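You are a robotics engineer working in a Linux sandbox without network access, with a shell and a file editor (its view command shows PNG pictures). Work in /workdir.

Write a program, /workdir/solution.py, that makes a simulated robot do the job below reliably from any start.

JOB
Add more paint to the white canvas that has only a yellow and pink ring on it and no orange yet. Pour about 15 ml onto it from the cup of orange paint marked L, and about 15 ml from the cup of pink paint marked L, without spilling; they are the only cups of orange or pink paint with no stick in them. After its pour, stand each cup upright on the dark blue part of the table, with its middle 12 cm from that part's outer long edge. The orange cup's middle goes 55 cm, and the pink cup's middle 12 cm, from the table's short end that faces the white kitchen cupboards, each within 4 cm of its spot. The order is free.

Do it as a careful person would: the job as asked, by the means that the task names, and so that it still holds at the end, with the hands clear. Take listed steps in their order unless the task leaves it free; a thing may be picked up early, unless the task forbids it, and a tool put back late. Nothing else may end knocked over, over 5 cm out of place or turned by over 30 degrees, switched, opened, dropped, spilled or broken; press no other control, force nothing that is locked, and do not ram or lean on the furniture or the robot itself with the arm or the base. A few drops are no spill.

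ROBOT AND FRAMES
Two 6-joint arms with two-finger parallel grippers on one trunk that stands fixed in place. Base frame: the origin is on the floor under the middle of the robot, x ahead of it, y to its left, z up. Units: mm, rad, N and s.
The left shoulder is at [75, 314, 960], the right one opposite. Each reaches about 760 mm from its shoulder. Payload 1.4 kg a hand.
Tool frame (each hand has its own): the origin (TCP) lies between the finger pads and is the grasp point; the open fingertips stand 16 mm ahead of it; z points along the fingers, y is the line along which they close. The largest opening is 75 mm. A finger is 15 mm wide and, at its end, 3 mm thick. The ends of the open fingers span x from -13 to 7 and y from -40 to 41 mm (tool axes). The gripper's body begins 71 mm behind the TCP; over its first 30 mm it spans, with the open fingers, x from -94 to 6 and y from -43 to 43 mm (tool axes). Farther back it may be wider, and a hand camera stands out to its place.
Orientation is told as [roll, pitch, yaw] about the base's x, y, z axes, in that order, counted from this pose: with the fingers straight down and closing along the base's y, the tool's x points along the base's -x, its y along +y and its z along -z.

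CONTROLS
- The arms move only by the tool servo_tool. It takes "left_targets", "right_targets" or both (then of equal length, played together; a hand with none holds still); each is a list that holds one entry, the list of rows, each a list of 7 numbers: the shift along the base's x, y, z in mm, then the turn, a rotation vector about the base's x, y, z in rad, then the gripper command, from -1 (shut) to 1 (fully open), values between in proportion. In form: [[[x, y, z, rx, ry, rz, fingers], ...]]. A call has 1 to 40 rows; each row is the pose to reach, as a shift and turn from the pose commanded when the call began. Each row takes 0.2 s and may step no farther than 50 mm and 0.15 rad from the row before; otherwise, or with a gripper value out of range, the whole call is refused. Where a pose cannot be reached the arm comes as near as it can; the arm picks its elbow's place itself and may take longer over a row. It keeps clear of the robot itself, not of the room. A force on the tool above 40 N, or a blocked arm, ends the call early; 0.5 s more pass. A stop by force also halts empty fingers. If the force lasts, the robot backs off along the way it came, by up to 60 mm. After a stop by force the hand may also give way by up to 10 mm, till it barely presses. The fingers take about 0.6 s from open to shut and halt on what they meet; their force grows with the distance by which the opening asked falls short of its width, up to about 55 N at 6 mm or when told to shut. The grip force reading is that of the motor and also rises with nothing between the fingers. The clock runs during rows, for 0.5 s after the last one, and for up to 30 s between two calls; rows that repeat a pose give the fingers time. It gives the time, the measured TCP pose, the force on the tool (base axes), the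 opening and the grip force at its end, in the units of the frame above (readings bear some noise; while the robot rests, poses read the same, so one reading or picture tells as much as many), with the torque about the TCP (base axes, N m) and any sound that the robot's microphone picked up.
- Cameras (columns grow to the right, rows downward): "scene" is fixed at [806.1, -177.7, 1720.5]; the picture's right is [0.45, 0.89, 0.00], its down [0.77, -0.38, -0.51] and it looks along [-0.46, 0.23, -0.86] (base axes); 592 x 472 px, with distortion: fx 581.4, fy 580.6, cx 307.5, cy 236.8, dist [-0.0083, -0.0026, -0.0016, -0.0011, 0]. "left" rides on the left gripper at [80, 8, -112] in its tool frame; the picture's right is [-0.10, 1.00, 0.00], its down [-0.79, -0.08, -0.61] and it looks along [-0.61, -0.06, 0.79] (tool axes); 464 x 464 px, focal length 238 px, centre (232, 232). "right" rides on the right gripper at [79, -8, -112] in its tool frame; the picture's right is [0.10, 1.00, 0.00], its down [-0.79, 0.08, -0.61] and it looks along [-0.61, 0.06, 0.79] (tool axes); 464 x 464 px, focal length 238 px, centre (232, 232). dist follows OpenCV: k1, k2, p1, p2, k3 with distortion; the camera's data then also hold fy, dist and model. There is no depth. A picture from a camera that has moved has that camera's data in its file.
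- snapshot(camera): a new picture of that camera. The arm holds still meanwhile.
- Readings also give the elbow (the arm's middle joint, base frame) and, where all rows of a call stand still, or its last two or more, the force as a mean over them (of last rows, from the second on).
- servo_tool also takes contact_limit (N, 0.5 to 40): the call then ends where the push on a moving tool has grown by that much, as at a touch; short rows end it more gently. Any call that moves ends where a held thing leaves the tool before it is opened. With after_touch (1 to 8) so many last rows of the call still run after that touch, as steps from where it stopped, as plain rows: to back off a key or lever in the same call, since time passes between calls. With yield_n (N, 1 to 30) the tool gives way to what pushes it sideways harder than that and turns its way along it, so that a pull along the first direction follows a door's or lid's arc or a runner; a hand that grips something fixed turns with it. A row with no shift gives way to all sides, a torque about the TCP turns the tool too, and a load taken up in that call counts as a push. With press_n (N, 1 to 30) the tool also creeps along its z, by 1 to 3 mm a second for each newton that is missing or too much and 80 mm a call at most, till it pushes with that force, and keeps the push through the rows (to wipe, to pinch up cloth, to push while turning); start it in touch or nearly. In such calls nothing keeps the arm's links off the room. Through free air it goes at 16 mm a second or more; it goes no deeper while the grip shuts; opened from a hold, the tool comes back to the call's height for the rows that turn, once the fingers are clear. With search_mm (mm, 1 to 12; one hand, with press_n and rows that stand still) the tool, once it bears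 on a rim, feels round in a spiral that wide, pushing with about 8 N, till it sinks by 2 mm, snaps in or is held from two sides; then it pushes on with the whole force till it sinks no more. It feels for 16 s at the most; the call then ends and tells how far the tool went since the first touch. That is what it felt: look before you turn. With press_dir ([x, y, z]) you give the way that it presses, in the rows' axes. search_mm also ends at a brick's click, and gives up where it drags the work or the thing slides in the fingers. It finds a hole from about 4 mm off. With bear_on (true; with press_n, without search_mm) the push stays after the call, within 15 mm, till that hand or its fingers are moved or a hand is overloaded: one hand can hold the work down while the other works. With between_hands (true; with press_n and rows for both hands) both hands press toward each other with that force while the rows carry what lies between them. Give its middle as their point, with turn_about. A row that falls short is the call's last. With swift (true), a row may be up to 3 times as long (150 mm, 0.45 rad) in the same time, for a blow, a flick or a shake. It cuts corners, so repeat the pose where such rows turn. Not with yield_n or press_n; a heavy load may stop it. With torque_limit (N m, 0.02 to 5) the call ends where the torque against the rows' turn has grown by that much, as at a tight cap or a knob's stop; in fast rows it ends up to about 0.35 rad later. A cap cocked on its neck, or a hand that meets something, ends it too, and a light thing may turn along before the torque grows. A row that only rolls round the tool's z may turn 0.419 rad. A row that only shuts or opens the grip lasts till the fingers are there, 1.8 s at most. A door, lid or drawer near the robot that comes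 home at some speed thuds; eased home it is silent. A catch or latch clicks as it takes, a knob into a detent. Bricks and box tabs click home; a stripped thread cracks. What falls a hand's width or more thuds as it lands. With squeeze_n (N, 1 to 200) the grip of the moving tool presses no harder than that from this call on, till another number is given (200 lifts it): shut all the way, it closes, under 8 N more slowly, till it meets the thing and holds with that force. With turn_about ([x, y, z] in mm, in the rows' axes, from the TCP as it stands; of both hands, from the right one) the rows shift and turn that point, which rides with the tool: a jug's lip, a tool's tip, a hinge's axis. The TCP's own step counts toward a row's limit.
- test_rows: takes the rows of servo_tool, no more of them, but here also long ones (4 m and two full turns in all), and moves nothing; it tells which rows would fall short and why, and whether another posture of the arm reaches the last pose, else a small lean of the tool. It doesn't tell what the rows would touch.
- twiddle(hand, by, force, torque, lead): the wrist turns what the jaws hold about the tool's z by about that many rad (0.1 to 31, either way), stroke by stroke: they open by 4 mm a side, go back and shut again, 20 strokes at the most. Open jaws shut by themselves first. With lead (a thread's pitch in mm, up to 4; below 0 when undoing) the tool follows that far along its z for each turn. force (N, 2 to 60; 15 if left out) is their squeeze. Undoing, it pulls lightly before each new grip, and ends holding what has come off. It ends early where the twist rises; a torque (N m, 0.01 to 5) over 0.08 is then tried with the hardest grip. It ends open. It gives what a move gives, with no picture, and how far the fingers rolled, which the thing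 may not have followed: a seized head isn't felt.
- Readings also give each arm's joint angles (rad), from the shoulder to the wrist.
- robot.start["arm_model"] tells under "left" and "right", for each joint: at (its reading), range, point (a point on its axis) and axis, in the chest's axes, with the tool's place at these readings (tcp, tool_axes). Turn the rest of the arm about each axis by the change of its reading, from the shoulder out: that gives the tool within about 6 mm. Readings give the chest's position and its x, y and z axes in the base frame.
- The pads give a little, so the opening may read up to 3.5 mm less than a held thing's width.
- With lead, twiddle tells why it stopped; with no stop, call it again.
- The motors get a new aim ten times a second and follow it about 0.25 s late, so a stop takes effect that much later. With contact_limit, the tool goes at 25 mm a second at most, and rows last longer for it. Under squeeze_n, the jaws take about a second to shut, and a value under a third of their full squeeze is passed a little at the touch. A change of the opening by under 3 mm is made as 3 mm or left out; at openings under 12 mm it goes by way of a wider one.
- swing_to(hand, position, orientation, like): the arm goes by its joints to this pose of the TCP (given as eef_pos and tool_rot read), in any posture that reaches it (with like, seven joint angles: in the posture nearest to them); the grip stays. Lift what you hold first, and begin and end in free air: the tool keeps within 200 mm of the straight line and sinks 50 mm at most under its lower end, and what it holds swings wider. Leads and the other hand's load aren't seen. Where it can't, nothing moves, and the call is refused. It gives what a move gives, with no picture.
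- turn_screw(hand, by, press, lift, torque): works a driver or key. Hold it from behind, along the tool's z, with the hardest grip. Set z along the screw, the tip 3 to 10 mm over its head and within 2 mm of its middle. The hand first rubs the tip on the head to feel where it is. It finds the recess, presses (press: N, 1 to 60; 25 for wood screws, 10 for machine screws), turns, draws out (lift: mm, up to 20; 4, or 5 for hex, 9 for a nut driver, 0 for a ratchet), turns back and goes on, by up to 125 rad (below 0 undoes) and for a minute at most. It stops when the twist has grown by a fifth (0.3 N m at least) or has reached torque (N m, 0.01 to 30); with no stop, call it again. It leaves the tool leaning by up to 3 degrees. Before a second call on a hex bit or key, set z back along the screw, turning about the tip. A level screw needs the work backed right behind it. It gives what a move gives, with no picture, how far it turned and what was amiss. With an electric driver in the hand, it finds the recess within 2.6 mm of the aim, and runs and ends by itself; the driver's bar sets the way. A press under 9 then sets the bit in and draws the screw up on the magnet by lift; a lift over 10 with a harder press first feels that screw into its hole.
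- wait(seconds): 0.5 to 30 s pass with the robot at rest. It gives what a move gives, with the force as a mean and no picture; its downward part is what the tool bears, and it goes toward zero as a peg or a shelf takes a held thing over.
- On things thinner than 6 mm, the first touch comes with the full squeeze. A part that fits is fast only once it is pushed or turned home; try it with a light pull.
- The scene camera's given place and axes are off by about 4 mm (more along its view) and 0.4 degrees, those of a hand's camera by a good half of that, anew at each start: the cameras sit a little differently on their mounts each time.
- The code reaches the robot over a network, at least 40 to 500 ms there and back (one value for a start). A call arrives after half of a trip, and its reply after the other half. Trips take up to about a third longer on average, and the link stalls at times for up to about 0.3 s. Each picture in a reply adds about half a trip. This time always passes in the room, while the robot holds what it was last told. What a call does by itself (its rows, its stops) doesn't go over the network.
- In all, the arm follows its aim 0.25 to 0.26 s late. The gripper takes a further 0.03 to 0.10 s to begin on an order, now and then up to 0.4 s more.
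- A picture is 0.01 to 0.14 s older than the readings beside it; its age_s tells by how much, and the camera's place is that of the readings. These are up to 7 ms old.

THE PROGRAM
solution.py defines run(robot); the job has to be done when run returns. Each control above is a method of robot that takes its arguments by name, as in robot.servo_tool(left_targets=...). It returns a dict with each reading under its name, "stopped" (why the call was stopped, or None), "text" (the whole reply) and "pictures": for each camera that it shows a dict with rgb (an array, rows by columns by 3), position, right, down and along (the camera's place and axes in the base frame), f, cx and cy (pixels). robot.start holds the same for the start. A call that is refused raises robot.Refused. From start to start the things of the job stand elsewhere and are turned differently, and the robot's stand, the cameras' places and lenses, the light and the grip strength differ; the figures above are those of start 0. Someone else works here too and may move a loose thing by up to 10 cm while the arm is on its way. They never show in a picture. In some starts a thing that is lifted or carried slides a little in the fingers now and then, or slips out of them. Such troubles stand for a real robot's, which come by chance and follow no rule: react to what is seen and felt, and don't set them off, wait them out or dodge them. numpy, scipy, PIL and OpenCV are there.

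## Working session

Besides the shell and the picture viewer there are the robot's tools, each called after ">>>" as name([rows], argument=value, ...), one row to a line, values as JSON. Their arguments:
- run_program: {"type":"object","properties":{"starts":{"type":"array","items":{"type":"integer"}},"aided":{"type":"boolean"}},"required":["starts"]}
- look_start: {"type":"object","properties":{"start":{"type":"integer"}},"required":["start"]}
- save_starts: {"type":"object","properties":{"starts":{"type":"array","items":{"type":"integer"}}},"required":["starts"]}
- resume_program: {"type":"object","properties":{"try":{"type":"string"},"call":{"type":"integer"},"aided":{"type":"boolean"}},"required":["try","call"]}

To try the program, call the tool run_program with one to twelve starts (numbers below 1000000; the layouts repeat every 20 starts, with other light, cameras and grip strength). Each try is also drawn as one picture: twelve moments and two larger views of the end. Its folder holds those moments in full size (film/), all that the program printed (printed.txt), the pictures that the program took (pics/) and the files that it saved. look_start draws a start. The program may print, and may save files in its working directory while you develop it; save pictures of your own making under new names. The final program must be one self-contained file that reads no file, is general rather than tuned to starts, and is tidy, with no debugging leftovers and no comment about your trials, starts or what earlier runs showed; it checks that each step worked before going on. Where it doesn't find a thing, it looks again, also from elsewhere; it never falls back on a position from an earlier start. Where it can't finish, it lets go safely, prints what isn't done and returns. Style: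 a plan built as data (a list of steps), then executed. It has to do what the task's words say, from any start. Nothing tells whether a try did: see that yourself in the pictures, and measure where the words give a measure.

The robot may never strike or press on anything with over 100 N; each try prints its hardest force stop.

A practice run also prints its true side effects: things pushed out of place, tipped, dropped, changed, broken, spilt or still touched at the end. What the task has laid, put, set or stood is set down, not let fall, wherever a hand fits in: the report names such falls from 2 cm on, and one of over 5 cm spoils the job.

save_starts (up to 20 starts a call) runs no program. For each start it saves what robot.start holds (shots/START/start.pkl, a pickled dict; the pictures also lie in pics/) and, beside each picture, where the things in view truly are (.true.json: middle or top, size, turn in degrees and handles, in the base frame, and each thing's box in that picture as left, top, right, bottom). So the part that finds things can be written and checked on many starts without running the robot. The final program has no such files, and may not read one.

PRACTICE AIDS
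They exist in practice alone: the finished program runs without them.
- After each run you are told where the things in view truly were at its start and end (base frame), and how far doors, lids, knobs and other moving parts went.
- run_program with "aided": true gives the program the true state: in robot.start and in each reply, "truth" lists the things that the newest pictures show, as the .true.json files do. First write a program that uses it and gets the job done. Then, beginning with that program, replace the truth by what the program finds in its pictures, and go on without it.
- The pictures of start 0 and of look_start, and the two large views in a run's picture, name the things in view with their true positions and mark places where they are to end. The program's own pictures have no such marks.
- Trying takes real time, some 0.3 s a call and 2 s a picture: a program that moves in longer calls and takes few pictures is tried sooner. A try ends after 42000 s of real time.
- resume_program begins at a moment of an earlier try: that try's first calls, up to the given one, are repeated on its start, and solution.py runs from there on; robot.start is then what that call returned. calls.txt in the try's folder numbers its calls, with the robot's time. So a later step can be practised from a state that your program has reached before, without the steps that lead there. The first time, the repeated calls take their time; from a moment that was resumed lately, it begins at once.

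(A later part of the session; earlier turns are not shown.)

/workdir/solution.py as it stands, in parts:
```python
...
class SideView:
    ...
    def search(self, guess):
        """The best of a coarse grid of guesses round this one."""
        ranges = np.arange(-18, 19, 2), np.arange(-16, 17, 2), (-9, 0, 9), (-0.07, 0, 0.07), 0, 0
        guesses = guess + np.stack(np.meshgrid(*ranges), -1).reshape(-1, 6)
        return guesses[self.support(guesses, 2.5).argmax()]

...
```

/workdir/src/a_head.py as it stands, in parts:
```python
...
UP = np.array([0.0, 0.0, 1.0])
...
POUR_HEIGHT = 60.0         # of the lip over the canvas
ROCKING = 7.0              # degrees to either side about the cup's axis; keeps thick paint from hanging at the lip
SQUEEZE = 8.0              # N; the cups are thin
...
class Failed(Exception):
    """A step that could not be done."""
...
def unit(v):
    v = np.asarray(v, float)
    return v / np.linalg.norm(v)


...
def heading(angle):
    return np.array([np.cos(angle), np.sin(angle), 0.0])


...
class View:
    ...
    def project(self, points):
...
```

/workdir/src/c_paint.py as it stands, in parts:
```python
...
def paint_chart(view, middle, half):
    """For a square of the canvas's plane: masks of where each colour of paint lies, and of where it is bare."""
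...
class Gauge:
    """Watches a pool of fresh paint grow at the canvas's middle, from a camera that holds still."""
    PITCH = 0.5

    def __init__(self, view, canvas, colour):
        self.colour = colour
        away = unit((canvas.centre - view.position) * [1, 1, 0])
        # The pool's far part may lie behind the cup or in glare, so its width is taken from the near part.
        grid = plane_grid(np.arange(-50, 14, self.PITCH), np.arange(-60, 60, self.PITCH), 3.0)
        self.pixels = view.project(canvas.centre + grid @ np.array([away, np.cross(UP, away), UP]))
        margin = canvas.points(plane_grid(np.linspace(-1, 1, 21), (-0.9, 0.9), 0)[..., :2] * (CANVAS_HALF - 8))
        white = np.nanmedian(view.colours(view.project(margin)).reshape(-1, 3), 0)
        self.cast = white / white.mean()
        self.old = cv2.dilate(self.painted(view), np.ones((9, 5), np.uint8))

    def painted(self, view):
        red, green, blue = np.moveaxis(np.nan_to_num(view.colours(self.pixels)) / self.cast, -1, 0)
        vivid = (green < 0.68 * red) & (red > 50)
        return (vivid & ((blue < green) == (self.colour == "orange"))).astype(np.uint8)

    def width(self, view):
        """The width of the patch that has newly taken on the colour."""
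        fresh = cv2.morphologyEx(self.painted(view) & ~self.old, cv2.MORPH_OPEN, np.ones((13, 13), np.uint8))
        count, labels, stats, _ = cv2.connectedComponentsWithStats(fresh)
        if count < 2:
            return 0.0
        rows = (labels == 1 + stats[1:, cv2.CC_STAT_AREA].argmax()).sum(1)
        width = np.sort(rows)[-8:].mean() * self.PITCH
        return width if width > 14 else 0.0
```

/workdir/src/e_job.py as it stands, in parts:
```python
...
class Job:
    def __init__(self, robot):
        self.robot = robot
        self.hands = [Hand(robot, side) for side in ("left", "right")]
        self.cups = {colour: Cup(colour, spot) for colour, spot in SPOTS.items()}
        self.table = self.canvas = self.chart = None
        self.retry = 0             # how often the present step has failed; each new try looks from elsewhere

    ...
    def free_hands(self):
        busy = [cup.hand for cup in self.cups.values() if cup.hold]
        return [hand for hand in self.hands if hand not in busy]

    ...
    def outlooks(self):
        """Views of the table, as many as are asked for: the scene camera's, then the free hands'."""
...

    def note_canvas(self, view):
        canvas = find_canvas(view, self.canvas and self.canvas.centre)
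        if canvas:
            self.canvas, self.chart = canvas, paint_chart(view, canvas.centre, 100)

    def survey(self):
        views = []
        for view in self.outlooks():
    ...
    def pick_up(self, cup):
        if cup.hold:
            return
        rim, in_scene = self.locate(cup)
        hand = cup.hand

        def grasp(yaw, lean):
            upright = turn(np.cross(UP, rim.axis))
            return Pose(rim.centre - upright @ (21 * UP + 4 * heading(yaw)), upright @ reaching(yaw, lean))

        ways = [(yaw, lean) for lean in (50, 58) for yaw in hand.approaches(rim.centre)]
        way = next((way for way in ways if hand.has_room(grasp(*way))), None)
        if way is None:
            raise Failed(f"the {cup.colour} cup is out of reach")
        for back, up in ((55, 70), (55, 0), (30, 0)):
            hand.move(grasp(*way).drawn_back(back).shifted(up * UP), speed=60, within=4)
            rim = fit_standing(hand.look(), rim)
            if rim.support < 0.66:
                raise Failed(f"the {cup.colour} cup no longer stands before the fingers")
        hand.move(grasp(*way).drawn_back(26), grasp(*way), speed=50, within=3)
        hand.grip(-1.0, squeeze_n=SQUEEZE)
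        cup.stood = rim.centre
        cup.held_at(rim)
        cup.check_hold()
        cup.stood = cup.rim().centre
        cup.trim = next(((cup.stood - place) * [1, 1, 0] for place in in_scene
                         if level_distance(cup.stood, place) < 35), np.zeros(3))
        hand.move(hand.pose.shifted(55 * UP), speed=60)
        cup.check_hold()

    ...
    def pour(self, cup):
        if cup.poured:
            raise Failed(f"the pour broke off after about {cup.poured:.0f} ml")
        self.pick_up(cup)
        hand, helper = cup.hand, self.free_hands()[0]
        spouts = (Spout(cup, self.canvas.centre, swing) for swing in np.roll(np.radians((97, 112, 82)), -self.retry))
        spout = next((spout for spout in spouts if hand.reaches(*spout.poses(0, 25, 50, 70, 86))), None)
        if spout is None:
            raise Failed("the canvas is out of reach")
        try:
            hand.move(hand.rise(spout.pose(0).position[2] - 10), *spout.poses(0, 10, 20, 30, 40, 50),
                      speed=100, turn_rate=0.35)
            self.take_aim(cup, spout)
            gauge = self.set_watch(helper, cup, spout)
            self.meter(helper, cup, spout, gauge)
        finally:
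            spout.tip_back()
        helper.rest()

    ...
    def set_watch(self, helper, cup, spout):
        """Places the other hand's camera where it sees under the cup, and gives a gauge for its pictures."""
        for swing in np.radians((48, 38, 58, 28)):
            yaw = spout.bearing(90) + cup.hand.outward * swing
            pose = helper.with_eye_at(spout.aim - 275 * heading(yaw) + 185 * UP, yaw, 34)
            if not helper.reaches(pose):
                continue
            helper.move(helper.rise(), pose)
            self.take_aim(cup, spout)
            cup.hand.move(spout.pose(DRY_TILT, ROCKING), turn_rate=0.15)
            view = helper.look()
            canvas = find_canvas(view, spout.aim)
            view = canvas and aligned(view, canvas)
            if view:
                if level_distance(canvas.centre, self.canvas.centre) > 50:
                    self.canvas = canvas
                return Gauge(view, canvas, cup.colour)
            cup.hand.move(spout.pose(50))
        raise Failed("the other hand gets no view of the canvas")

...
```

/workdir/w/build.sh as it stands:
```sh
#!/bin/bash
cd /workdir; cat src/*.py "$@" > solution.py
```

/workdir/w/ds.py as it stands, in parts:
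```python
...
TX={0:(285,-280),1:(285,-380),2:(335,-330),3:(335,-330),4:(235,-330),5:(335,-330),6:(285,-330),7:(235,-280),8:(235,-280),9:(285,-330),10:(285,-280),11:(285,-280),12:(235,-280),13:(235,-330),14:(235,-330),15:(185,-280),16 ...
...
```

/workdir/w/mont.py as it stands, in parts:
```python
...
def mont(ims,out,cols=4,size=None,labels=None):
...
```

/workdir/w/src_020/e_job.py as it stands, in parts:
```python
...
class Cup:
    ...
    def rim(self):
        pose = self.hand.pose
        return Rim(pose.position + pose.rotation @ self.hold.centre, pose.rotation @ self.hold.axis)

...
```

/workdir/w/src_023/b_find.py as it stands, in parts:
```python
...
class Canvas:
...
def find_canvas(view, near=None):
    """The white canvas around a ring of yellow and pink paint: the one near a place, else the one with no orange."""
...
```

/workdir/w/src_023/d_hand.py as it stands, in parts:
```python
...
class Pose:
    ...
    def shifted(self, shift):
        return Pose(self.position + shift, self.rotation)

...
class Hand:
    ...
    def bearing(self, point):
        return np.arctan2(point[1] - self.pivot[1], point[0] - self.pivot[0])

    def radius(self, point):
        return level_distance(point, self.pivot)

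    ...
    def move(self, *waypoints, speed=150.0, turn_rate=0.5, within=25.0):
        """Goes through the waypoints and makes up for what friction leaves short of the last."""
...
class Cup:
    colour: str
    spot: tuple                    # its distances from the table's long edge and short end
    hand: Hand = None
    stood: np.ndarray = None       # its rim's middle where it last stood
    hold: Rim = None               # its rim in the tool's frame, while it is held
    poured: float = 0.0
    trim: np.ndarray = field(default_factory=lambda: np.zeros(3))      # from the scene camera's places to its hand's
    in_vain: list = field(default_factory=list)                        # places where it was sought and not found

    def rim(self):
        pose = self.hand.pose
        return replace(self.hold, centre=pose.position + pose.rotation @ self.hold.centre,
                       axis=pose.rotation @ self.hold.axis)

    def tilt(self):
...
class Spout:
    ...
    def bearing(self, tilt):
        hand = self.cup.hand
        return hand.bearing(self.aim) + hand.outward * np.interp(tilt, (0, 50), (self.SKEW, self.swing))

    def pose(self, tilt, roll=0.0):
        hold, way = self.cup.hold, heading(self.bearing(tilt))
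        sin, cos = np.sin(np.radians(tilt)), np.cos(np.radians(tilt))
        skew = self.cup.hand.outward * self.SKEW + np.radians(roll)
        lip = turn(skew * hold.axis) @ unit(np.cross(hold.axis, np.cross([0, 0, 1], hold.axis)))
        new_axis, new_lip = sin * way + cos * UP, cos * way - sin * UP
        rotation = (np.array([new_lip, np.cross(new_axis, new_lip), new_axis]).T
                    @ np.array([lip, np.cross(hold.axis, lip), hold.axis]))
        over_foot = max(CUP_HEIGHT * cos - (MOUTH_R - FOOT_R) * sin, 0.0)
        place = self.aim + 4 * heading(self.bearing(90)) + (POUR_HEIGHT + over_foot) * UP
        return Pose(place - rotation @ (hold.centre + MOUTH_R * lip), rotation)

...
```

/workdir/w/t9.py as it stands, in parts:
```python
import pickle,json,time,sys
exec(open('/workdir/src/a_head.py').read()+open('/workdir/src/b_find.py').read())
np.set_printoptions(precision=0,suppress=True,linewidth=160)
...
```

```bash
cd /workdir && python - <<'E'
def sub(f,a,b):
    s=open(f).read(); assert s.count(a)==1,(f,a,s.count(a)); open(f,'w').write(s.replace(a,b))
sub('src/a_head.py','''ROCKING = 7.0 ''','''POUR_REACH = 565.0         # from the shoulder; farther out the wrist can't tip the cup
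ROCKING = 7.0 ''')
sub('src/d_hand.py','''    def pose(self, tilt, roll=0.0):
''','''    def short_by(self):
        """The step from the aim to where the paint lands, which is nearer if the aim is at the end of the reach."""
        hand = self.cup.hand
        return -np.clip(hand.radius(self.aim) - POUR_REACH, 0, 35) * heading(hand.bearing(self.aim))

    def pose(self, tilt, roll=0.0):
''')
sub('src/d_hand.py','place = self.aim + 4 * heading','place = self.aim + self.short_by() + 4 * heading')
sub('src/d_hand.py','''    hold: Rim = None               # its rim in the tool's frame, while it is held
''','''    hold: Rim = None               # its rim in the tool's frame, while it is held
    lifted: Pose = None            # the tool's pose with the cup just off the table
''')
sub('src/c_paint.py','''    """Watches a pool of fresh paint grow at the canvas's middle, from a camera that holds still."""''','''    """Watches a pool of fresh paint grow at a place on the canvas, from a camera that holds still."""''')
sub('src/c_paint.py','def __init__(self, view, canvas, colour):','def __init__(self, view, canvas, place, colour):')
sub('src/c_paint.py','away = unit((canvas.centre - view.position)','away = unit((place - view.position)')
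sub('src/c_paint.py','view.project(canvas.centre + grid @','view.project(place + grid @')
sub('src/e_job.py','return Gauge(view, canvas, cup.colour)','return Gauge(view, canvas, canvas.centre + spout.short_by(), cup.colour)')
sub('src/e_job.py','''    def note_canvas(self, view):
        canvas = find_canvas(view, self.canvas and self.canvas.centre)
        if canvas:
            self.canvas, self.chart = canvas, paint_chart(view, canvas.centre, 100)
''','''    def note_canvas(self, view):
        """Notes where the canvas lies and what is painted on it; says whether the view shows it."""
        canvas = find_canvas(view, self.canvas and self.canvas.centre)
        if canvas:
            self.canvas, self.chart = canvas, paint_chart(view, canvas.centre, 100)
        return canvas is not None
''')
sub('src/e_job.py','''        hand.move(hand.pose.shifted(55 * UP), speed=60)
''','''        cup.lifted = hand.pose.shifted(55 * UP)
        hand.move(cup.lifted, speed=60)
''')
sub('src/e_job.py','''        hand, helper = cup.hand, self.free_hands()[0]
''','''        hand, helper = cup.hand, self.free_hands()[0]
        if self.retry:
            hand.move(cup.lifted, speed=100)
            if not any(map(self.note_canvas, self.outlooks())):
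                raise Failed("the canvas isn't seen")
''')
E
sed -n '/def pick_up/,/def take_aim/p' src/e_job.py
```

```text
    def pick_up(self, cup):
        if cup.hold:
            return
        rim, in_scene = self.locate(cup)
        hand = cup.hand

        def grasp(yaw, lean):
            upright = turn(np.cross(UP, rim.axis))
            return Pose(rim.centre - upright @ (21 * UP + 4 * heading(yaw)), upright @ reaching(yaw, lean))

        ways = [(yaw, lean) for lean in (50, 58) for yaw in hand.approaches(rim.centre)]
        way = next((way for way in ways if hand.has_room(grasp(*way))), None)
        if way is None:
            raise Failed(f"the {cup.colour} cup is out of reach")
        for back, up in ((55, 70), (55, 0), (30, 0)):
            hand.move(grasp(*way).drawn_back(back).shifted(up * UP), speed=60, within=4)
            rim = fit_standing(hand.look(), rim)
            if rim.support < 0.66:
                raise Failed(f"the {cup.colour} cup no longer stands before the fingers")
        hand.move(grasp(*way).drawn_back(26), grasp(*way), speed=50, within=3)
        hand.grip(-1.0, squeeze_n=SQUEEZE)
        cup.stood = rim.centre
        cup.held_at(rim)
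        cup.check_hold()
        cup.stood = cup.rim().centre
        cup.trim = next(((cup.stood - place) * [1, 1, 0] for place in in_scene
                         if level_distance(cup.stood, place) < 35), np.zeros(3))
        cup.lifted = hand.pose.shifted(55 * UP)
        hand.move(cup.lifted, speed=60)
        cup.check_hold()

    # ---- pouring

    def pour(self, cup):
        if cup.poured:
            raise Failed(f"the pour broke off after about {cup.poured:.0f} ml")
        self.pick_up(cup)
        hand, helper = cup.hand, self.free_hands()[0]
        if self.retry:
            hand.move(cup.lifted, speed=100)
            if not any(map(self.note_canvas, self.outlooks())):
                raise Failed("the canvas isn't seen")
        spouts = (Spout(cup, self.canvas.centre, swing) for swing in np.roll(np.radians((97, 112, 82)), -self.retry))
        spout = next((spout for spout in spouts if hand.reaches(*spout.poses(0, 25, 50, 70, 86))), None)
        if spout is None:
            raise Failed("the canvas is out of reach")
        try:
            hand.move(hand.rise(spout.pose(0).position[2] - 10), *spout.poses(0, 10, 20, 30, 40, 50),
                      speed=100, turn_rate=0.35)
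            self.take_aim(cup, spout)
            gauge = self.set_watch(helper, cup, spout)
            self.meter(helper, cup, spout, gauge)
        finally:
            spout.tip_back()
        helper.rest()

    def take_aim(self, cup, spout):
```

```bash
cd /workdir && python - <<'E'
def sub(f,a,b):
    s=open(f).read(); assert s.count(a)==1,(f,a,s.count(a)); open(f,'w').write(s.replace(a,b))
sub('src/e_job.py','''        cup.lifted = hand.pose.shifted(55 * UP)
''','')
sub('src/e_job.py','''        cup.stood = rim.centre
''','''        cup.stood, cup.lifted = rim.centre, hand.pose.shifted(55 * UP)
''')
E
cat > w/lab8.py <<'E'


# ======== lab: far aim and a failed aim
POUR_REACH=455.
_aim,_pour2=Job.take_aim,Job.pour; DONE=set()
def once(k):
    if k in DONE: return False
    DONE.add(k); return True
def take_aim(job,cup,spout):
    if cup.colour=='pink' and once('a'): raise Failed('emulated')
    _aim(job,cup,spout)
def pour2(job,cup):
    if cup.colour=='orange' and once('p'): job.canvas=Canvas(job.canvas.centre+[85,-29,0],job.canvas.yaw+0.3)
    _pour2(job,cup)
Job.take_aim,Job.pour=take_aim,pour2
E
echo "MODE='clean'" > w/flag.py; w/build.sh w/lab5.py w/lab8.py w/flag.py && python -c "import solution"
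```

```text
(no output)
```

>>> run_program(starts=[46,49], aided=true)

```text
start 46: the program ran to its end; ended at 412 s after 196 calls; force stops 0; side effects: none; picture: runs/027_start46/film.png
truly, at the start (base frame, mm): paint cup middle [519.0, 295.0, 835.0], turned -126.0 degrees; ring patterned canvas middle [456.0, -3.0, 810.0], turned 37.0 degrees; pouring table top [746.0, 284.0, 800.0], turned -90.0 degrees; paint cup middle [547.0, -277.0, 835.0], turned 6.0 degrees; paint cup middle [722.0, -278.0, 837.0], turned -90.0 degrees; pink-tipped cup-a stirring stick middle [736.0, -275.0, 854.0], turned -168.0 degrees; paint cup middle [728.0, -213.0, 837.0], turned -90.0 degrees; yellow-tipped cup-a stirring stick middle [735.0, -198.0, 856.0], turned -114.0 degrees; paint cup middle [720.0, -127.0, 837.0], turned -90.0 degrees; orange-tipped cup-a stirring stick middle [725.0, -111.0, 856.0], turned -108.0 degrees
truly, at the end (base frame, mm): paint cup middle [408.0, 213.0, 835.0], turned -141.0 degrees; ring patterned canvas middle [456.0, -3.0, 810.0], turned 37.0 degrees; paint cup middle [407.0, -217.0, 835.0], turned 17.0 degrees
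Poured about 15 ml of orange paint.
0(-0.0) 16 30 37 44 to 76.3 trim [ 7.7 -7.9]
Trying to pour the pink paint: emulated
Poured about 15 ml of pink paint.
0(+0.5) 31 41 50 to 78.3 trim [ 6.3 -6.4]
The orange cup stands 10 mm from its spot.
The pink cup stands 7 mm from its spot.
The job is done.

start 49: the program ran to its end; ended at 444 s after 207 calls; force stops 0; side effects: none; picture: runs/027_start49/film.png
truly, at the start (base frame, mm): paint cup middle [477.0, 257.0, 835.0], turned 67.0 degrees; ring patterned canvas middle [434.0, 23.0, 808.0], turned 172.0 degrees; paint cup middle [576.0, -222.0, 835.0], turned -153.0 degrees; paint cup middle [722.0, -278.0, 837.0], turned -90.0 degrees; paint cup middle [728.0, -213.0, 837.0], turned -90.0 degrees; paint cup middle [728.0, 441.0, 837.0], turned -90.0 degrees; paint cup middle [720.0, -127.0, 837.0], turned -90.0 degrees; orange-tipped cup-a stirring stick middle [725.0, -111.0, 856.0], turned -108.0 degrees; yellow-tipped cup-p stirring stick middle [744.0, 499.0, 854.0], turned 36.0 degrees; paint cup middle [756.0, 508.0, 837.0], turned -90.0 degrees; paint cup middle [732.0, 50.0, 837.0], turned -90.0 degrees; yellow-tipped cup-l stirring stick middle [744.0, 58.0, 854.0], turned -147.0 degrees; paper cup middle [814.0, 159.0, 831.0], turned -75.0 degrees
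truly, at the end (base frame, mm): paint cup middle [406.0, 215.0, 835.0], turned 62.0 degrees; ring patterned canvas middle [434.0, 23.0, 808.0], turned 172.0 degrees; paint cup middle [403.0, -202.0, 835.0], turned -139.0 degrees
Poured about 15 ml of orange paint.
0(-7.1) 31 44 52 -1(-1.7) to 76.5 trim [18.5 -0.1]
Trying to pour the pink paint: emulated
Poured about 15 ml of pink paint.
0(+1.0) 14 21 26 30 33 -1(-3.8) to 80.5 trim [16.2 14.7]
The orange cup stands 2 mm from its spot.
The pink cup stands 9 mm from its spot.
The job is done.
```

```bash
cd /workdir; ls runs/027_start49 runs/027_start49/film | head -30
```

```text
runs/027_start49:
calls.txt
extra.pkl
film
film.png
log.pkl
pics
printed.txt
solution.py

runs/027_start49/film:
00_0s.png
01_16s.png
02_42s.png
03_73s.png
04_98s.png
05_124s.png
06_181s.png
07_213s.png
08_262s.png
09_332s.png
10_420s.png
11_444s.png
```

View /workdir/runs/027_start49/film.png

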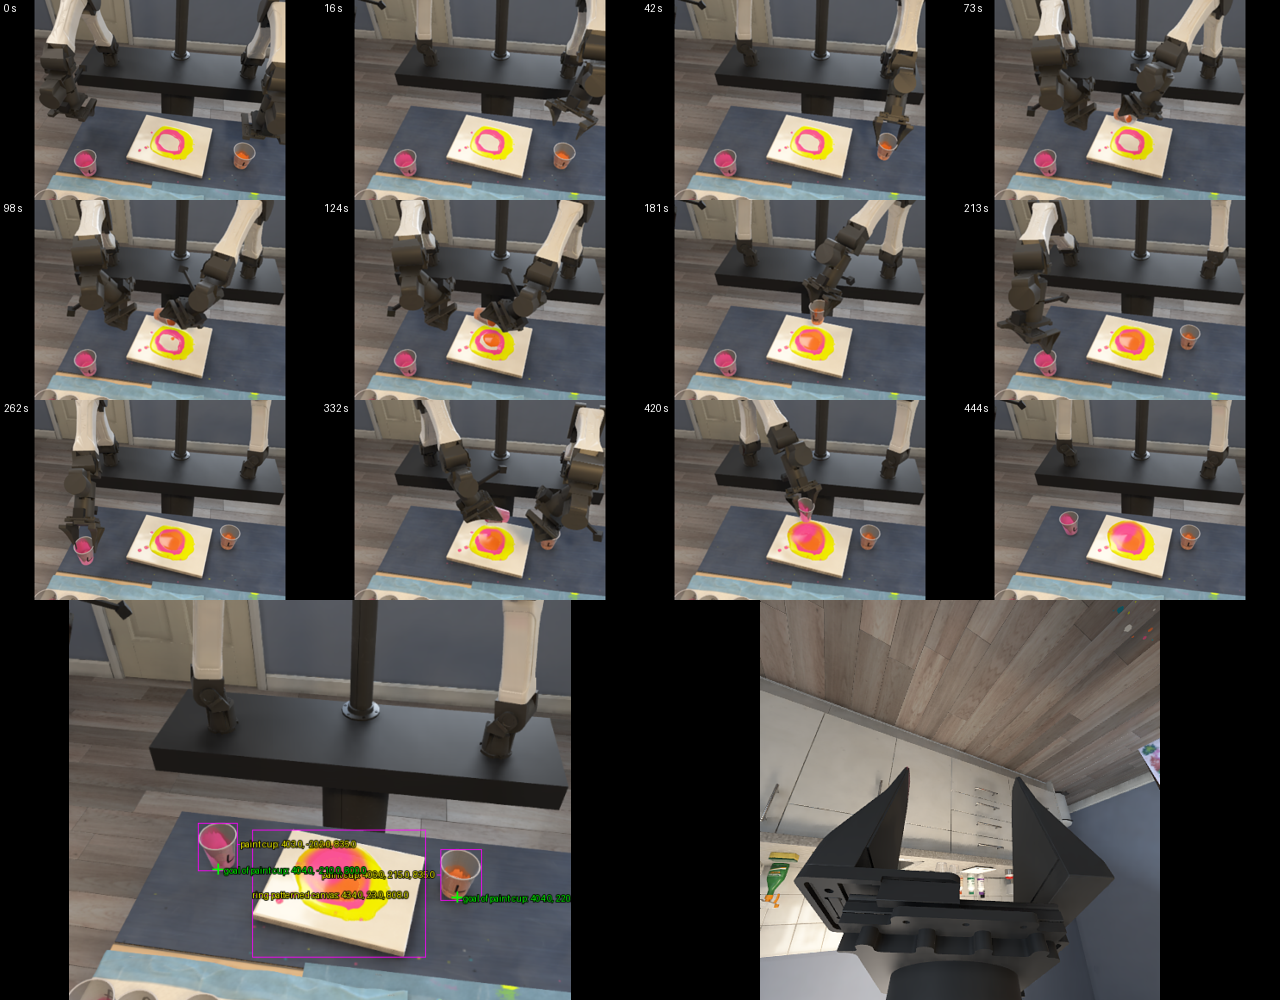

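```bash
cd /workdir && w/build.sh && cp -r src w/src_027 && python - <<'E'
import ast,re,collections
s=open('solution.py').read(); t=ast.parse(s)
defs=set()
for n in ast.walk(t):
    if isinstance(n,(ast.FunctionDef,ast.ClassDef)): defs.add(n.name)
    if isinstance(n,ast.Name) and isinstance(n.ctx,ast.Store): defs.add(n.id)
    if isinstance(n,ast.alias): defs.add(n.asname or n.name)
    if isinstance(n,ast.Attribute) and isinstance(n.ctx,ast.Store): defs.add(n.attr)
use=collections.Counter()
for n in ast.walk(t):
    if isinstance(n,ast.Name) and isinstance(n.ctx,ast.Load): use[n.id]+=1
    if isinstance(n,ast.Attribute) and isinstance(n.ctx,ast.Load): use[n.attr]+=1
print('unused',sorted(d for d in defs if not use[d]))
print('long',[i for i,l in enumerate(s.split('\n')) if len(l)>120],'triple blank',len(re.findall(r'\n\n\n\n',s)),'lines',s.count('\n'))
print([l for l in s.split('\n') if re.search(r'open\(|pickle|truth|start \d|trial|lab\b',l)])
E
sed -n '/^class Job/,/def inspect/p;/^# -* the plan/,$p' solution.py
```

```text
unused ['_', '__init__', 'run']
long [] triple blank 0 lines 1149
['        trial = view.moved(x[:3], x[3:])', '        pixels = trial.project(points)', '        along = trial.project(points + np.cross(UP, outward)) - pixels', '        normals *= np.sign(((trial.project(points + outward) - pixels) * normals).sum(1))[:, None]']
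class Job:
    def __init__(self, robot):
        self.robot = robot
        self.hands = [Hand(robot, side) for side in ("left", "right")]
        self.cups = {colour: Cup(colour, spot) for colour, spot in SPOTS.items()}
        self.table = self.canvas = self.chart = None
        self.retry = 0             # how often the present step has failed; each new try looks from elsewhere

    # ---- looking

    def free_hands(self):
        busy = [cup.hand for cup in self.cups.values() if cup.hold]
        return [hand for hand in self.hands if hand not in busy]

    def withdraw(self):
        for hand in self.free_hands():
            hand.rest()

    def outlooks(self):
        """Views of the table, as many as are asked for: the scene camera's, then the free hands'."""
        self.withdraw()
        yield View(self.robot.snapshot(camera="scene")["pictures"]["scene"])
        for hand in self.free_hands():
            for yaw, lean in ((0.0, 12), (-0.4 * hand.outward, 28)):
                hand.move(hand.rise(), hand.with_eye_at(hand.pivot + [130, 0, TABLE_Z + 350], yaw, lean))
                yield hand.look()
            hand.rest()

    def note_canvas(self, view):
        """Notes where the canvas lies and what is painted on it; says whether the view shows it."""
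        canvas = find_canvas(view, self.canvas and self.canvas.centre)
        if canvas:
            self.canvas, self.chart = canvas, paint_chart(view, canvas.centre, 100)
        return canvas is not None

    def survey(self):
        views = []
        for view in self.outlooks():
            views.append(view)
            self.table = self.table or find_table(views)
            if not self.canvas:
                self.note_canvas(view)
            if self.table and self.canvas:
                return
        raise Failed("the canvas isn't seen" if self.table else "the table's corner isn't seen")

    def locate(self, cup):
        """The rim of the cup of this colour that has no stick, as the hand that is to take it sees it.

        Also gives the places at which the scene camera sees cups of that colour.
        """
        def unlikeness(place):
            doubt = 150 * sum(level_distance(place, other) < 50 for other in cup.in_vain)
            if cup.stood is not None:
                return doubt + level_distance(place, cup.stood)
            return doubt + self.table.distances(place)[0]

        def places_in(view):
            rims = find_cups(view, cup.colour, np.arange(200, 800, 2.0), np.arange(-480, 600, 2.0))
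            return [place for place in (on_table(view, rim) for rim in rims) if self.canvas.gap(place) > 0]

        views = self.outlooks()
        scene = next(views)
        self.note_canvas(scene)
        in_scene = places_in(scene)
        places = list(in_scene)
        if cup.in_vain or not places:
            for view in views:
                places += [place for place in places_in(view)
                           if all(level_distance(place, other) > 50 for other in places)]
        if not places:
            raise Failed(f"no {cup.colour} cup is seen")
        place, spot = min(places, key=unlikeness), self.table.place(*cup.spot)
        cup.hand = min(self.hands, key=lambda hand: max(hand.radius(place), hand.radius(spot)))
        sightings = self.inspect(cup, place)
        if len(sightings) < 2 or has_stick(sightings):
            cup.in_vain.append(place)
            raise Failed(f"no {cup.colour} cup without a stick stands where one was seen")
        return sightings[-1][1], in_scene

    def inspect(self, cup, place, rounds=3):
# ---------------------------------------------------------------- the plan

@dataclass
class Step:
    title: str
    action: Callable
    colour: str = None
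    needs: "Step" = None           # an earlier step without which this one is left out
    otherwise: "Step" = None       # what leaves things safe if this one fails

    def works(self, job):
        cups = [job.cups[self.colour]] if self.colour else []
        try:
            self.action(job, *cups)
        except (Failed, job.robot.Refused, ValueError) as trouble:
            print(f"Trying to {self.title}: {trouble}")
            return False
        return True


def make_plan():
    survey = Step("find the table and the canvas", Job.survey)
    plan, checks = [survey], []
    for colour in SPOTS:
        put_back = Step(f"put the {colour} cup back", Job.put_back, colour)
        pick_up = Step(f"pick up the {colour} cup", Job.pick_up, colour, survey, put_back)
        pour = Step(f"pour the {colour} paint", Job.pour, colour, pick_up)
        stand = Step(f"stand the {colour} cup on its spot", Job.stand, colour, pick_up, put_back)
        plan += [pick_up, pour, stand]
        checks.append(Step(f"check the {colour} cup's place", Job.confirm, colour, stand, put_back))
    return plan + checks + [Step("draw the hands clear", Job.withdraw)]


def attempt(job, step):
    """Runs a step, recovering and trying again where it fails; says whether it was done."""
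    for retry in range(TRIES):
        job.retry = retry
        if step.works(job):
            return True
        Step("get the empty hands clear", Job.recover).works(job)
    if step.otherwise:
        attempt(job, step.otherwise)
    return False


def run(robot):
    job, undone = Job(robot), []
    for step in make_plan():
        if step.needs in undone or not attempt(job, step):
            undone.append(step)
    print("Not done: " + "; ".join(step.title for step in undone) + "." if undone else "The job is done.")
```

```bash
cd /workdir && sed -i 's/\btrial\b/guess/g' src/b_find.py && w/build.sh && python -c "import solution" && cp solution.py w/final_v1.py && md5sum solution.py
```

```text
9ae2648c15ddac1b4163b6480080541c  solution.py
```

>>> run_program(starts=[100,101,102,103,104,105,106,107,108,109], aided=false)

```text
start 100: the program ran to its end; ended at 359 s after 194 calls; force stops 0; side effects: none; picture: runs/028_start100/film.png
truly, at the start (base frame, mm): paint cup middle [477.0, 344.0, 835.0], turned -130.0 degrees; ring patterned canvas middle [435.0, 79.0, 809.0], turned -71.0 degrees; paint cup middle [500.0, -218.0, 835.0], turned 141.0 degrees; paint cup middle [722.0, -228.0, 837.0], turned -90.0 degrees; pink-tipped cup-a stirring stick middle [736.0, -225.0, 854.0], turned -168.0 degrees; paint cup middle [728.0, -163.0, 837.0], turned -90.0 degrees; yellow-tipped cup-a stirring stick middle [735.0, -148.0, 856.0], turned -114.0 degrees; paint cup middle [720.0, -77.0, 837.0], turned -90.0 degrees; orange-tipped cup-a stirring stick middle [725.0, -61.0, 856.0], turned -108.0 degrees
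truly, at the end (base frame, mm): paint cup middle [404.0, 274.0, 835.0], turned -133.0 degrees; ring patterned canvas middle [435.0, 79.0, 809.0], turned -71.0 degrees; paint cup middle [409.0, -154.0, 835.0], turned 152.0 degrees
Poured about 15 ml of orange paint.
Poured about 15 ml of pink paint.
The orange cup stands 2 mm from its spot.
The pink cup stands 6 mm from its spot.
The job is done.

start 101: the program ran to its end; ended at 392 s after 187 calls; force stops 0; side effects: none; picture: runs/028_start101/film.png
truly, at the start (base frame, mm): paint cup middle [506.0, 137.0, 835.0], turned 155.0 degrees; ring patterned canvas middle [454.0, -39.0, 809.0], turned 91.0 degrees; paint cup middle [492.0, -241.0, 835.0], turned -146.0 degrees; paint cup middle [722.0, -328.0, 837.0], turned -90.0 degrees; paint cup middle [728.0, -263.0, 837.0], turned -90.0 degrees; paint cup middle [721.0, 203.0, 837.0], turned -90.0 degrees; paint cup middle [720.0, -177.0, 837.0], turned -90.0 degrees; paint cup middle [723.0, 136.0, 837.0], turned -90.0 degrees; paint cup middle [756.0, 458.0, 837.0], turned -90.0 degrees; paint cup middle [747.0, 530.0, 837.0], turned -90.0 degrees; orange-tipped cup-p stirring stick middle [760.0, 537.0, 854.0], turned -150.0 degrees
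truly, at the end (base frame, mm): paint cup middle [411.0, 173.0, 835.0], turned 157.0 degrees; ring patterned canvas middle [454.0, -39.0, 809.0], turned 91.0 degrees; paint cup middle [406.0, -255.0, 835.0], turned -146.0 degrees
Poured about 15 ml of orange paint.
Poured about 15 ml of pink paint.
The orange cup stands 6 mm from its spot.
The pink cup stands 8 mm from its spot.
The job is done.

start 102: the program ran to its end; ended at 366 s after 188 calls; force stops 0; side effects: none; picture: runs/028_start102/film.png
truly, at the start (base frame, mm): paint cup middle [579.0, 236.0, 835.0], turned -9.0 degrees; ring patterned canvas middle [471.0, 40.0, 808.0], turned -101.0 degrees; paint cup middle [580.0, -195.0, 835.0], turned 34.0 degrees; pink-tipped cup-g stirring stick middle [758.0, 189.0, 854.0], turned -12.0 degrees; paint cup middle [771.0, 253.0, 837.0], turned -90.0 degrees; paint cup middle [773.0, 186.0, 837.0], turned -90.0 degrees; paint cup middle [778.0, 441.0, 837.0], turned -90.0 degrees; paint cup middle [770.0, -127.0, 837.0], turned -90.0 degrees; pink-tipped cup-p stirring stick middle [790.0, 428.0, 856.0], turned 132.0 degrees; orange-tipped cup-a stirring stick middle [775.0, -111.0, 856.0], turned -108.0 degrees; yellow-tipped cup-p stirring stick middle [794.0, 499.0, 854.0], turned 36.0 degrees
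truly, at the end (base frame, mm): paint cup middle [455.0, 219.0, 835.0], turned -14.0 degrees; ring patterned canvas middle [471.0, 40.0, 808.0], turned -101.0 degrees; paint cup middle [463.0, -209.0, 835.0], turned 37.0 degrees
Poured about 15 ml of orange paint.
Poured about 15 ml of pink paint.
The orange cup stands 4 mm from its spot.
The pink cup stands 6 mm from its spot.
The job is done.

start 103: the program ran to its end; ended at 389 s after 189 calls; force stops 0; side effects: none; picture: runs/028_start103/film.png
truly, at the start (base frame, mm): paint cup middle [531.0, 330.0, 835.0], turned -165.0 degrees; ring patterned canvas middle [454.0, -49.0, 808.0], turned 97.0 degrees; paint cup middle [588.0, -278.0, 835.0], turned 177.0 degrees; paint cup middle [772.0, -278.0, 837.0], turned -90.0 degrees; pink-tipped cup-a stirring stick middle [786.0, -275.0, 854.0], turned -168.0 degrees; paint cup middle [778.0, -213.0, 837.0], turned -90.0 degrees; yellow-tipped cup-a stirring stick middle [785.0, -198.0, 856.0], turned -114.0 degrees; paint cup middle [770.0, -127.0, 837.0], turned -90.0 degrees; orange-tipped cup-a stirring stick middle [775.0, -111.0, 856.0], turned -108.0 degrees
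truly, at the end (base frame, mm): paint cup middle [459.0, 224.0, 835.0], turned -180.0 degrees; ring patterned canvas middle [454.0, -49.0, 808.0], turned 97.0 degrees; paint cup middle [451.0, -213.0, 835.0], turned -170.0 degrees
Poured about 15 ml of orange paint.
Poured about 15 ml of pink paint.
The orange cup stands 6 mm from its spot.
The pink cup stands 5 mm from its spot.
The job is done.

start 104: the program ran to its end; ended at 372 s after 195 calls; force stops 0; side effects: none; picture: runs/028_start104/film.png
truly, at the start (base frame, mm): paint cup middle [492.0, 294.0, 835.0], turned 82.0 degrees; ring patterned canvas middle [383.0, -11.0, 809.0], turned 74.0 degrees; pouring table top [696.0, 284.0, 800.0], turned -90.0 degrees; paint cup middle [467.0, -193.0, 835.0], turned 8.0 degrees; paint cup middle [672.0, -278.0, 837.0], turned -90.0 degrees; pink-tipped cup-a stirring stick middle [686.0, -275.0, 854.0], turned -168.0 degrees; paint cup middle [678.0, -213.0, 837.0], turned -90.0 degrees; yellow-tipped cup-a stirring stick middle [685.0, -198.0, 856.0], turned -114.0 degrees; paint cup middle [670.0, -127.0, 837.0], turned -90.0 degrees; orange-tipped cup-a stirring stick middle [675.0, -111.0, 856.0], turned -108.0 degrees; plastic tumbler middle [681.0, 660.0, 838.0], turned -90.0 degrees; paint cup middle [681.0, 339.0, 837.0], turned -90.0 degrees; paper cup middle [782.0, -128.0, 831.0], turned -80.0 degrees; orange-tipped cup-g stirring stick middle [684.0, 323.0, 856.0], turned 99.0 degrees; paper cup middle [775.0, -63.0, 831.0], turned -90.0 degrees
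truly, at the end (base frame, mm): paint cup middle [356.0, 232.0, 835.0], turned 37.0 degrees; ring patterned canvas middle [383.0, -11.0, 809.0], turned 74.0 degrees; paint cup middle [362.0, -206.0, 835.0], turned 44.0 degrees
Poured about 15 ml of orange paint.
Poured about 15 ml of pink paint.
The orange cup stands 10 mm from its spot.
The pink cup stands 7 mm from its spot.
The job is done.

start 105: the program ran to its end; ended at 432 s after 193 calls; force stops 0; side effects: none; picture: runs/028_start105/film.png
truly, at the start (base frame, mm): paint cup middle [523.0, 281.0, 835.0], turned -2.0 degrees; ring patterned canvas middle [443.0, -27.0, 808.0], turned 97.0 degrees; pouring table top [796.0, 284.0, 800.0], turned -90.0 degrees; paint cup middle [587.0, -257.0, 835.0], turned -65.0 degrees; paint cup middle [772.0, -278.0, 837.0], turned -90.0 degrees; pink-tipped cup-a stirring stick middle [786.0, -275.0, 854.0], turned -168.0 degrees; paint cup middle [778.0, -213.0, 837.0], turned -90.0 degrees; paint cup middle [770.0, -127.0, 837.0], turned -90.0 degrees; orange-tipped cup-a stirring stick middle [775.0, -111.0, 856.0], turned -108.0 degrees
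truly, at the end (base frame, mm): paint cup middle [457.0, 227.0, 835.0], turned -11.0 degrees; ring patterned canvas middle [443.0, -27.0, 808.0], turned 97.0 degrees; pouring table top [796.0, 284.0, 800.0], turned -90.0 degrees; paint cup middle [451.0, -212.0, 835.0], turned -59.0 degrees
Poured about 15 ml of orange paint.
Poured about 15 ml of pink paint.
The orange cup stands 5 mm from its spot.
The pink cup stands 6 mm from its spot.
The job is done.

start 106: the program ran to its end; ended at 359 s after 178 calls; force stops 0; side effects: none; picture: runs/028_start106/film.png
truly, at the start (base frame, mm): paint cup middle [519.0, 295.0, 835.0], turned -126.0 degrees; ring patterned canvas middle [456.0, -3.0, 810.0], turned 37.0 degrees; pouring table top [746.0, 284.0, 800.0], turned -90.0 degrees; paint cup middle [547.0, -277.0, 835.0], turned 6.0 degrees; paint cup middle [722.0, -278.0, 837.0], turned -90.0 degrees; pink-tipped cup-a stirring stick middle [736.0, -275.0, 854.0], turned -168.0 degrees; paint cup middle [728.0, -213.0, 837.0], turned -90.0 degrees; yellow-tipped cup-a stirring stick middle [735.0, -198.0, 856.0], turned -114.0 degrees; paint cup middle [720.0, -127.0, 837.0], turned -90.0 degrees; orange-tipped cup-a stirring stick middle [725.0, -111.0, 856.0], turned -108.0 degrees; pink-tipped cup-p stirring stick middle [740.0, 428.0, 856.0], turned 132.0 degrees
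truly, at the end (base frame, mm): paint cup middle [402.0, 208.0, 835.0], turned -141.0 degrees; ring patterned canvas middle [456.0, -3.0, 810.0], turned 37.0 degrees; paint cup middle [405.0, -219.0, 835.0], turned 15.0 degrees
Poured about 15 ml of orange paint.
Poured about 15 ml of pink paint.
The orange cup stands 7 mm from its spot.
The pink cup stands 9 mm from its spot.
The job is done.

start 107: the program ran to its end; ended at 376 s after 187 calls; force stops 0; side effects: none; picture: runs/028_start107/film.png
truly, at the start (base frame, mm): paint cup middle [480.0, 308.0, 835.0], turned -68.0 degrees; ring patterned canvas middle [363.0, 86.0, 808.0], turned 89.0 degrees; paint cup middle [429.0, -218.0, 835.0], turned -122.0 degrees; paint cup middle [672.0, -228.0, 837.0], turned -90.0 degrees; paint cup middle [678.0, -163.0, 837.0], turned -90.0 degrees; yellow-tipped cup-a stirring stick middle [685.0, -148.0, 856.0], turned -114.0 degrees; paint cup middle [670.0, -77.0, 837.0], turned -90.0 degrees; orange-tipped cup-a stirring stick middle [675.0, -61.0, 856.0], turned -108.0 degrees; orange-tipped cup-g stirring stick middle [684.0, 373.0, 856.0], turned 99.0 degrees
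truly, at the end (base frame, mm): paint cup middle [362.0, 275.0, 835.0], turned -107.0 degrees; ring patterned canvas middle [363.0, 86.0, 808.0], turned 89.0 degrees; paint cup middle [367.0, -164.0, 835.0], turned -76.0 degrees
Poured about 15 ml of orange paint.
Poured about 15 ml of pink paint.
The orange cup stands 3 mm from its spot.
The pink cup stands 8 mm from its spot.
The job is done.

start 108: the program ran to its end; ended at 400 s after 181 calls; force stops 0; side effects: none; picture: runs/028_start108/film.png
truly, at the start (base frame, mm): paint cup middle [496.0, 364.0, 835.0], turned -174.0 degrees; ring patterned canvas middle [396.0, 9.0, 809.0], turned -98.0 degrees; paint cup middle [475.0, -218.0, 835.0], turned -175.0 degrees; paint cup middle [672.0, -228.0, 837.0], turned -90.0 degrees; pink-tipped cup-a stirring stick middle [686.0, -225.0, 854.0], turned -168.0 degrees; paint cup middle [678.0, -163.0, 837.0], turned -90.0 degrees; yellow-tipped cup-a stirring stick middle [685.0, -148.0, 856.0], turned -114.0 degrees; paint cup middle [670.0, -77.0, 837.0], turned -90.0 degrees; orange-tipped cup-a stirring stick middle [675.0, -61.0, 856.0], turned -108.0 degrees; paint cup middle [678.0, 491.0, 837.0], turned -90.0 degrees; pink-tipped cup-p stirring stick middle [690.0, 478.0, 856.0], turned 132.0 degrees; paper cup middle [794.0, -251.0, 831.0], turned -90.0 degrees; plastic tumbler middle [681.0, 710.0, 838.0], turned -90.0 degrees; paint cup middle [681.0, 389.0, 837.0], turned -90.0 degrees; orange-tipped cup-g stirring stick middle [684.0, 373.0, 856.0], turned 99.0 degrees; paper cup middle [782.0, -78.0, 831.0], turned -80.0 degrees
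truly, at the end (base frame, mm): paint cup middle [356.0, 270.0, 835.0], turned 143.0 degrees; ring patterned canvas middle [396.0, 9.0, 809.0], turned -98.0 degrees; paint cup middle [360.0, -164.0, 835.0], turned -131.0 degrees
Poured about 15 ml of orange paint.
Poured about 15 ml of pink paint.
The orange cup stands 5 mm from its spot.
The pink cup stands 6 mm from its spot.
The job is done.

start 109: the program ran to its end; ended at 364 s after 180 calls; force stops 0; side effects: none; picture: runs/028_start109/film.png
truly, at the start (base frame, mm): paint cup middle [477.0, 257.0, 835.0], turned 67.0 degrees; ring patterned canvas middle [434.0, 23.0, 808.0], turned 172.0 degrees; pouring table top [746.0, 284.0, 800.0], turned -90.0 degrees; paint cup middle [576.0, -222.0, 835.0], turned -153.0 degrees; paint cup middle [721.0, 253.0, 837.0], turned -90.0 degrees; pink-tipped cup-g stirring stick middle [708.0, 189.0, 854.0], turned -12.0 degrees; orange-tipped cup-g stirring stick middle [734.0, 323.0, 856.0], turned 99.0 degrees; paint cup middle [731.0, 339.0, 837.0], turned -90.0 degrees; paint cup middle [728.0, -213.0, 837.0], turned -90.0 degrees; paint cup middle [723.0, 186.0, 837.0], turned -90.0 degrees; paint cup middle [728.0, 441.0, 837.0], turned -90.0 degrees; paint cup middle [720.0, -127.0, 837.0], turned -90.0 degrees; orange-tipped cup-a stirring stick middle [725.0, -111.0, 856.0], turned -108.0 degrees; yellow-tipped cup-p stirring stick middle [744.0, 499.0, 854.0], turned 36.0 degrees; paint cup middle [756.0, 508.0, 837.0], turned -90.0 degrees; paper cup middle [814.0, 316.0, 831.0], turned -82.0 degrees
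truly, at the end (base frame, mm): paint cup middle [411.0, 217.0, 835.0], turned 62.0 degrees; ring patterned canvas middle [434.0, 23.0, 808.0], turned 172.0 degrees; pouring table top [746.0, 284.0, 800.0], turned -90.0 degrees; paint cup middle [409.0, -206.0, 835.0], turned -144.0 degrees
Poured about 15 ml of orange paint.
Poured about 15 ml of pink paint.
The orange cup stands 4 mm from its spot.
The pink cup stands 6 mm from its spot.
The job is done.
```

```bash
cd /workdir/w && md5sum ../solution.py && cat > t71.py <<'E'
from ds import *
END={100:((404,274),(409,-154)),101:((411,173),(406,-255)),102:((455,219),(463,-209)),103:((459,224),(451,-213)),104:((356,232),(362,-206)),105:((457,227),(451,-212)),106:((402,208),(405,-219)),107:((362,275),(367,-164)),108:((356,270),(360,-164)),109:((411,217),(409,-206))}
ims=[]
for s,(o,p) in END.items():
    c=np.array(TX[s%20])-[1,0]; print(s,'orange %.0f pink %.0f'%(np.linalg.norm(o-c-[120,550]),np.linalg.norm(p-c-[120,120])),open(f'../runs/028_start{s}/calls.txt').read().strip().split('\n')[-1][:70])
    ims.append(cv2.imread(sorted(glob.glob(f'../runs/028_start{s}/film/*.png'))[-1]))
h,w=ims[0].shape[:2]; mont([i[int(h*.3):int(h*.85),int(w*.15):int(w*.95)] for i in ims],'o.png',4,(480,270),list(END))
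E
python t71.py; ls ../runs/028_start100/pics | tail -3
```

```text
9ae2648c15ddac1b4163b6480080541c  ../solution.py
100 orange 4 pink 8 194 359.2 s snapshot
101 orange 8 pink 5 187 392.0 s snapshot
102 orange 1 pink 9 188 365.5 s snapshot
103 orange 6 pink 4 189 388.7 s snapshot
104 orange 12 pink 9 195 372.2 s snapshot
105 orange 8 pink 4 193 432.1 s snapshot
106 orange 12 pink 9 178 358.8 s snapshot
107 orange 9 pink 14 187 376.0 s snapshot
108 orange 2 pink 7 181 400.0 s snapshot
109 orange 8 pink 6 180 364.1 s snapshot
229_scene.png
230_scene.json
230_scene.png
```

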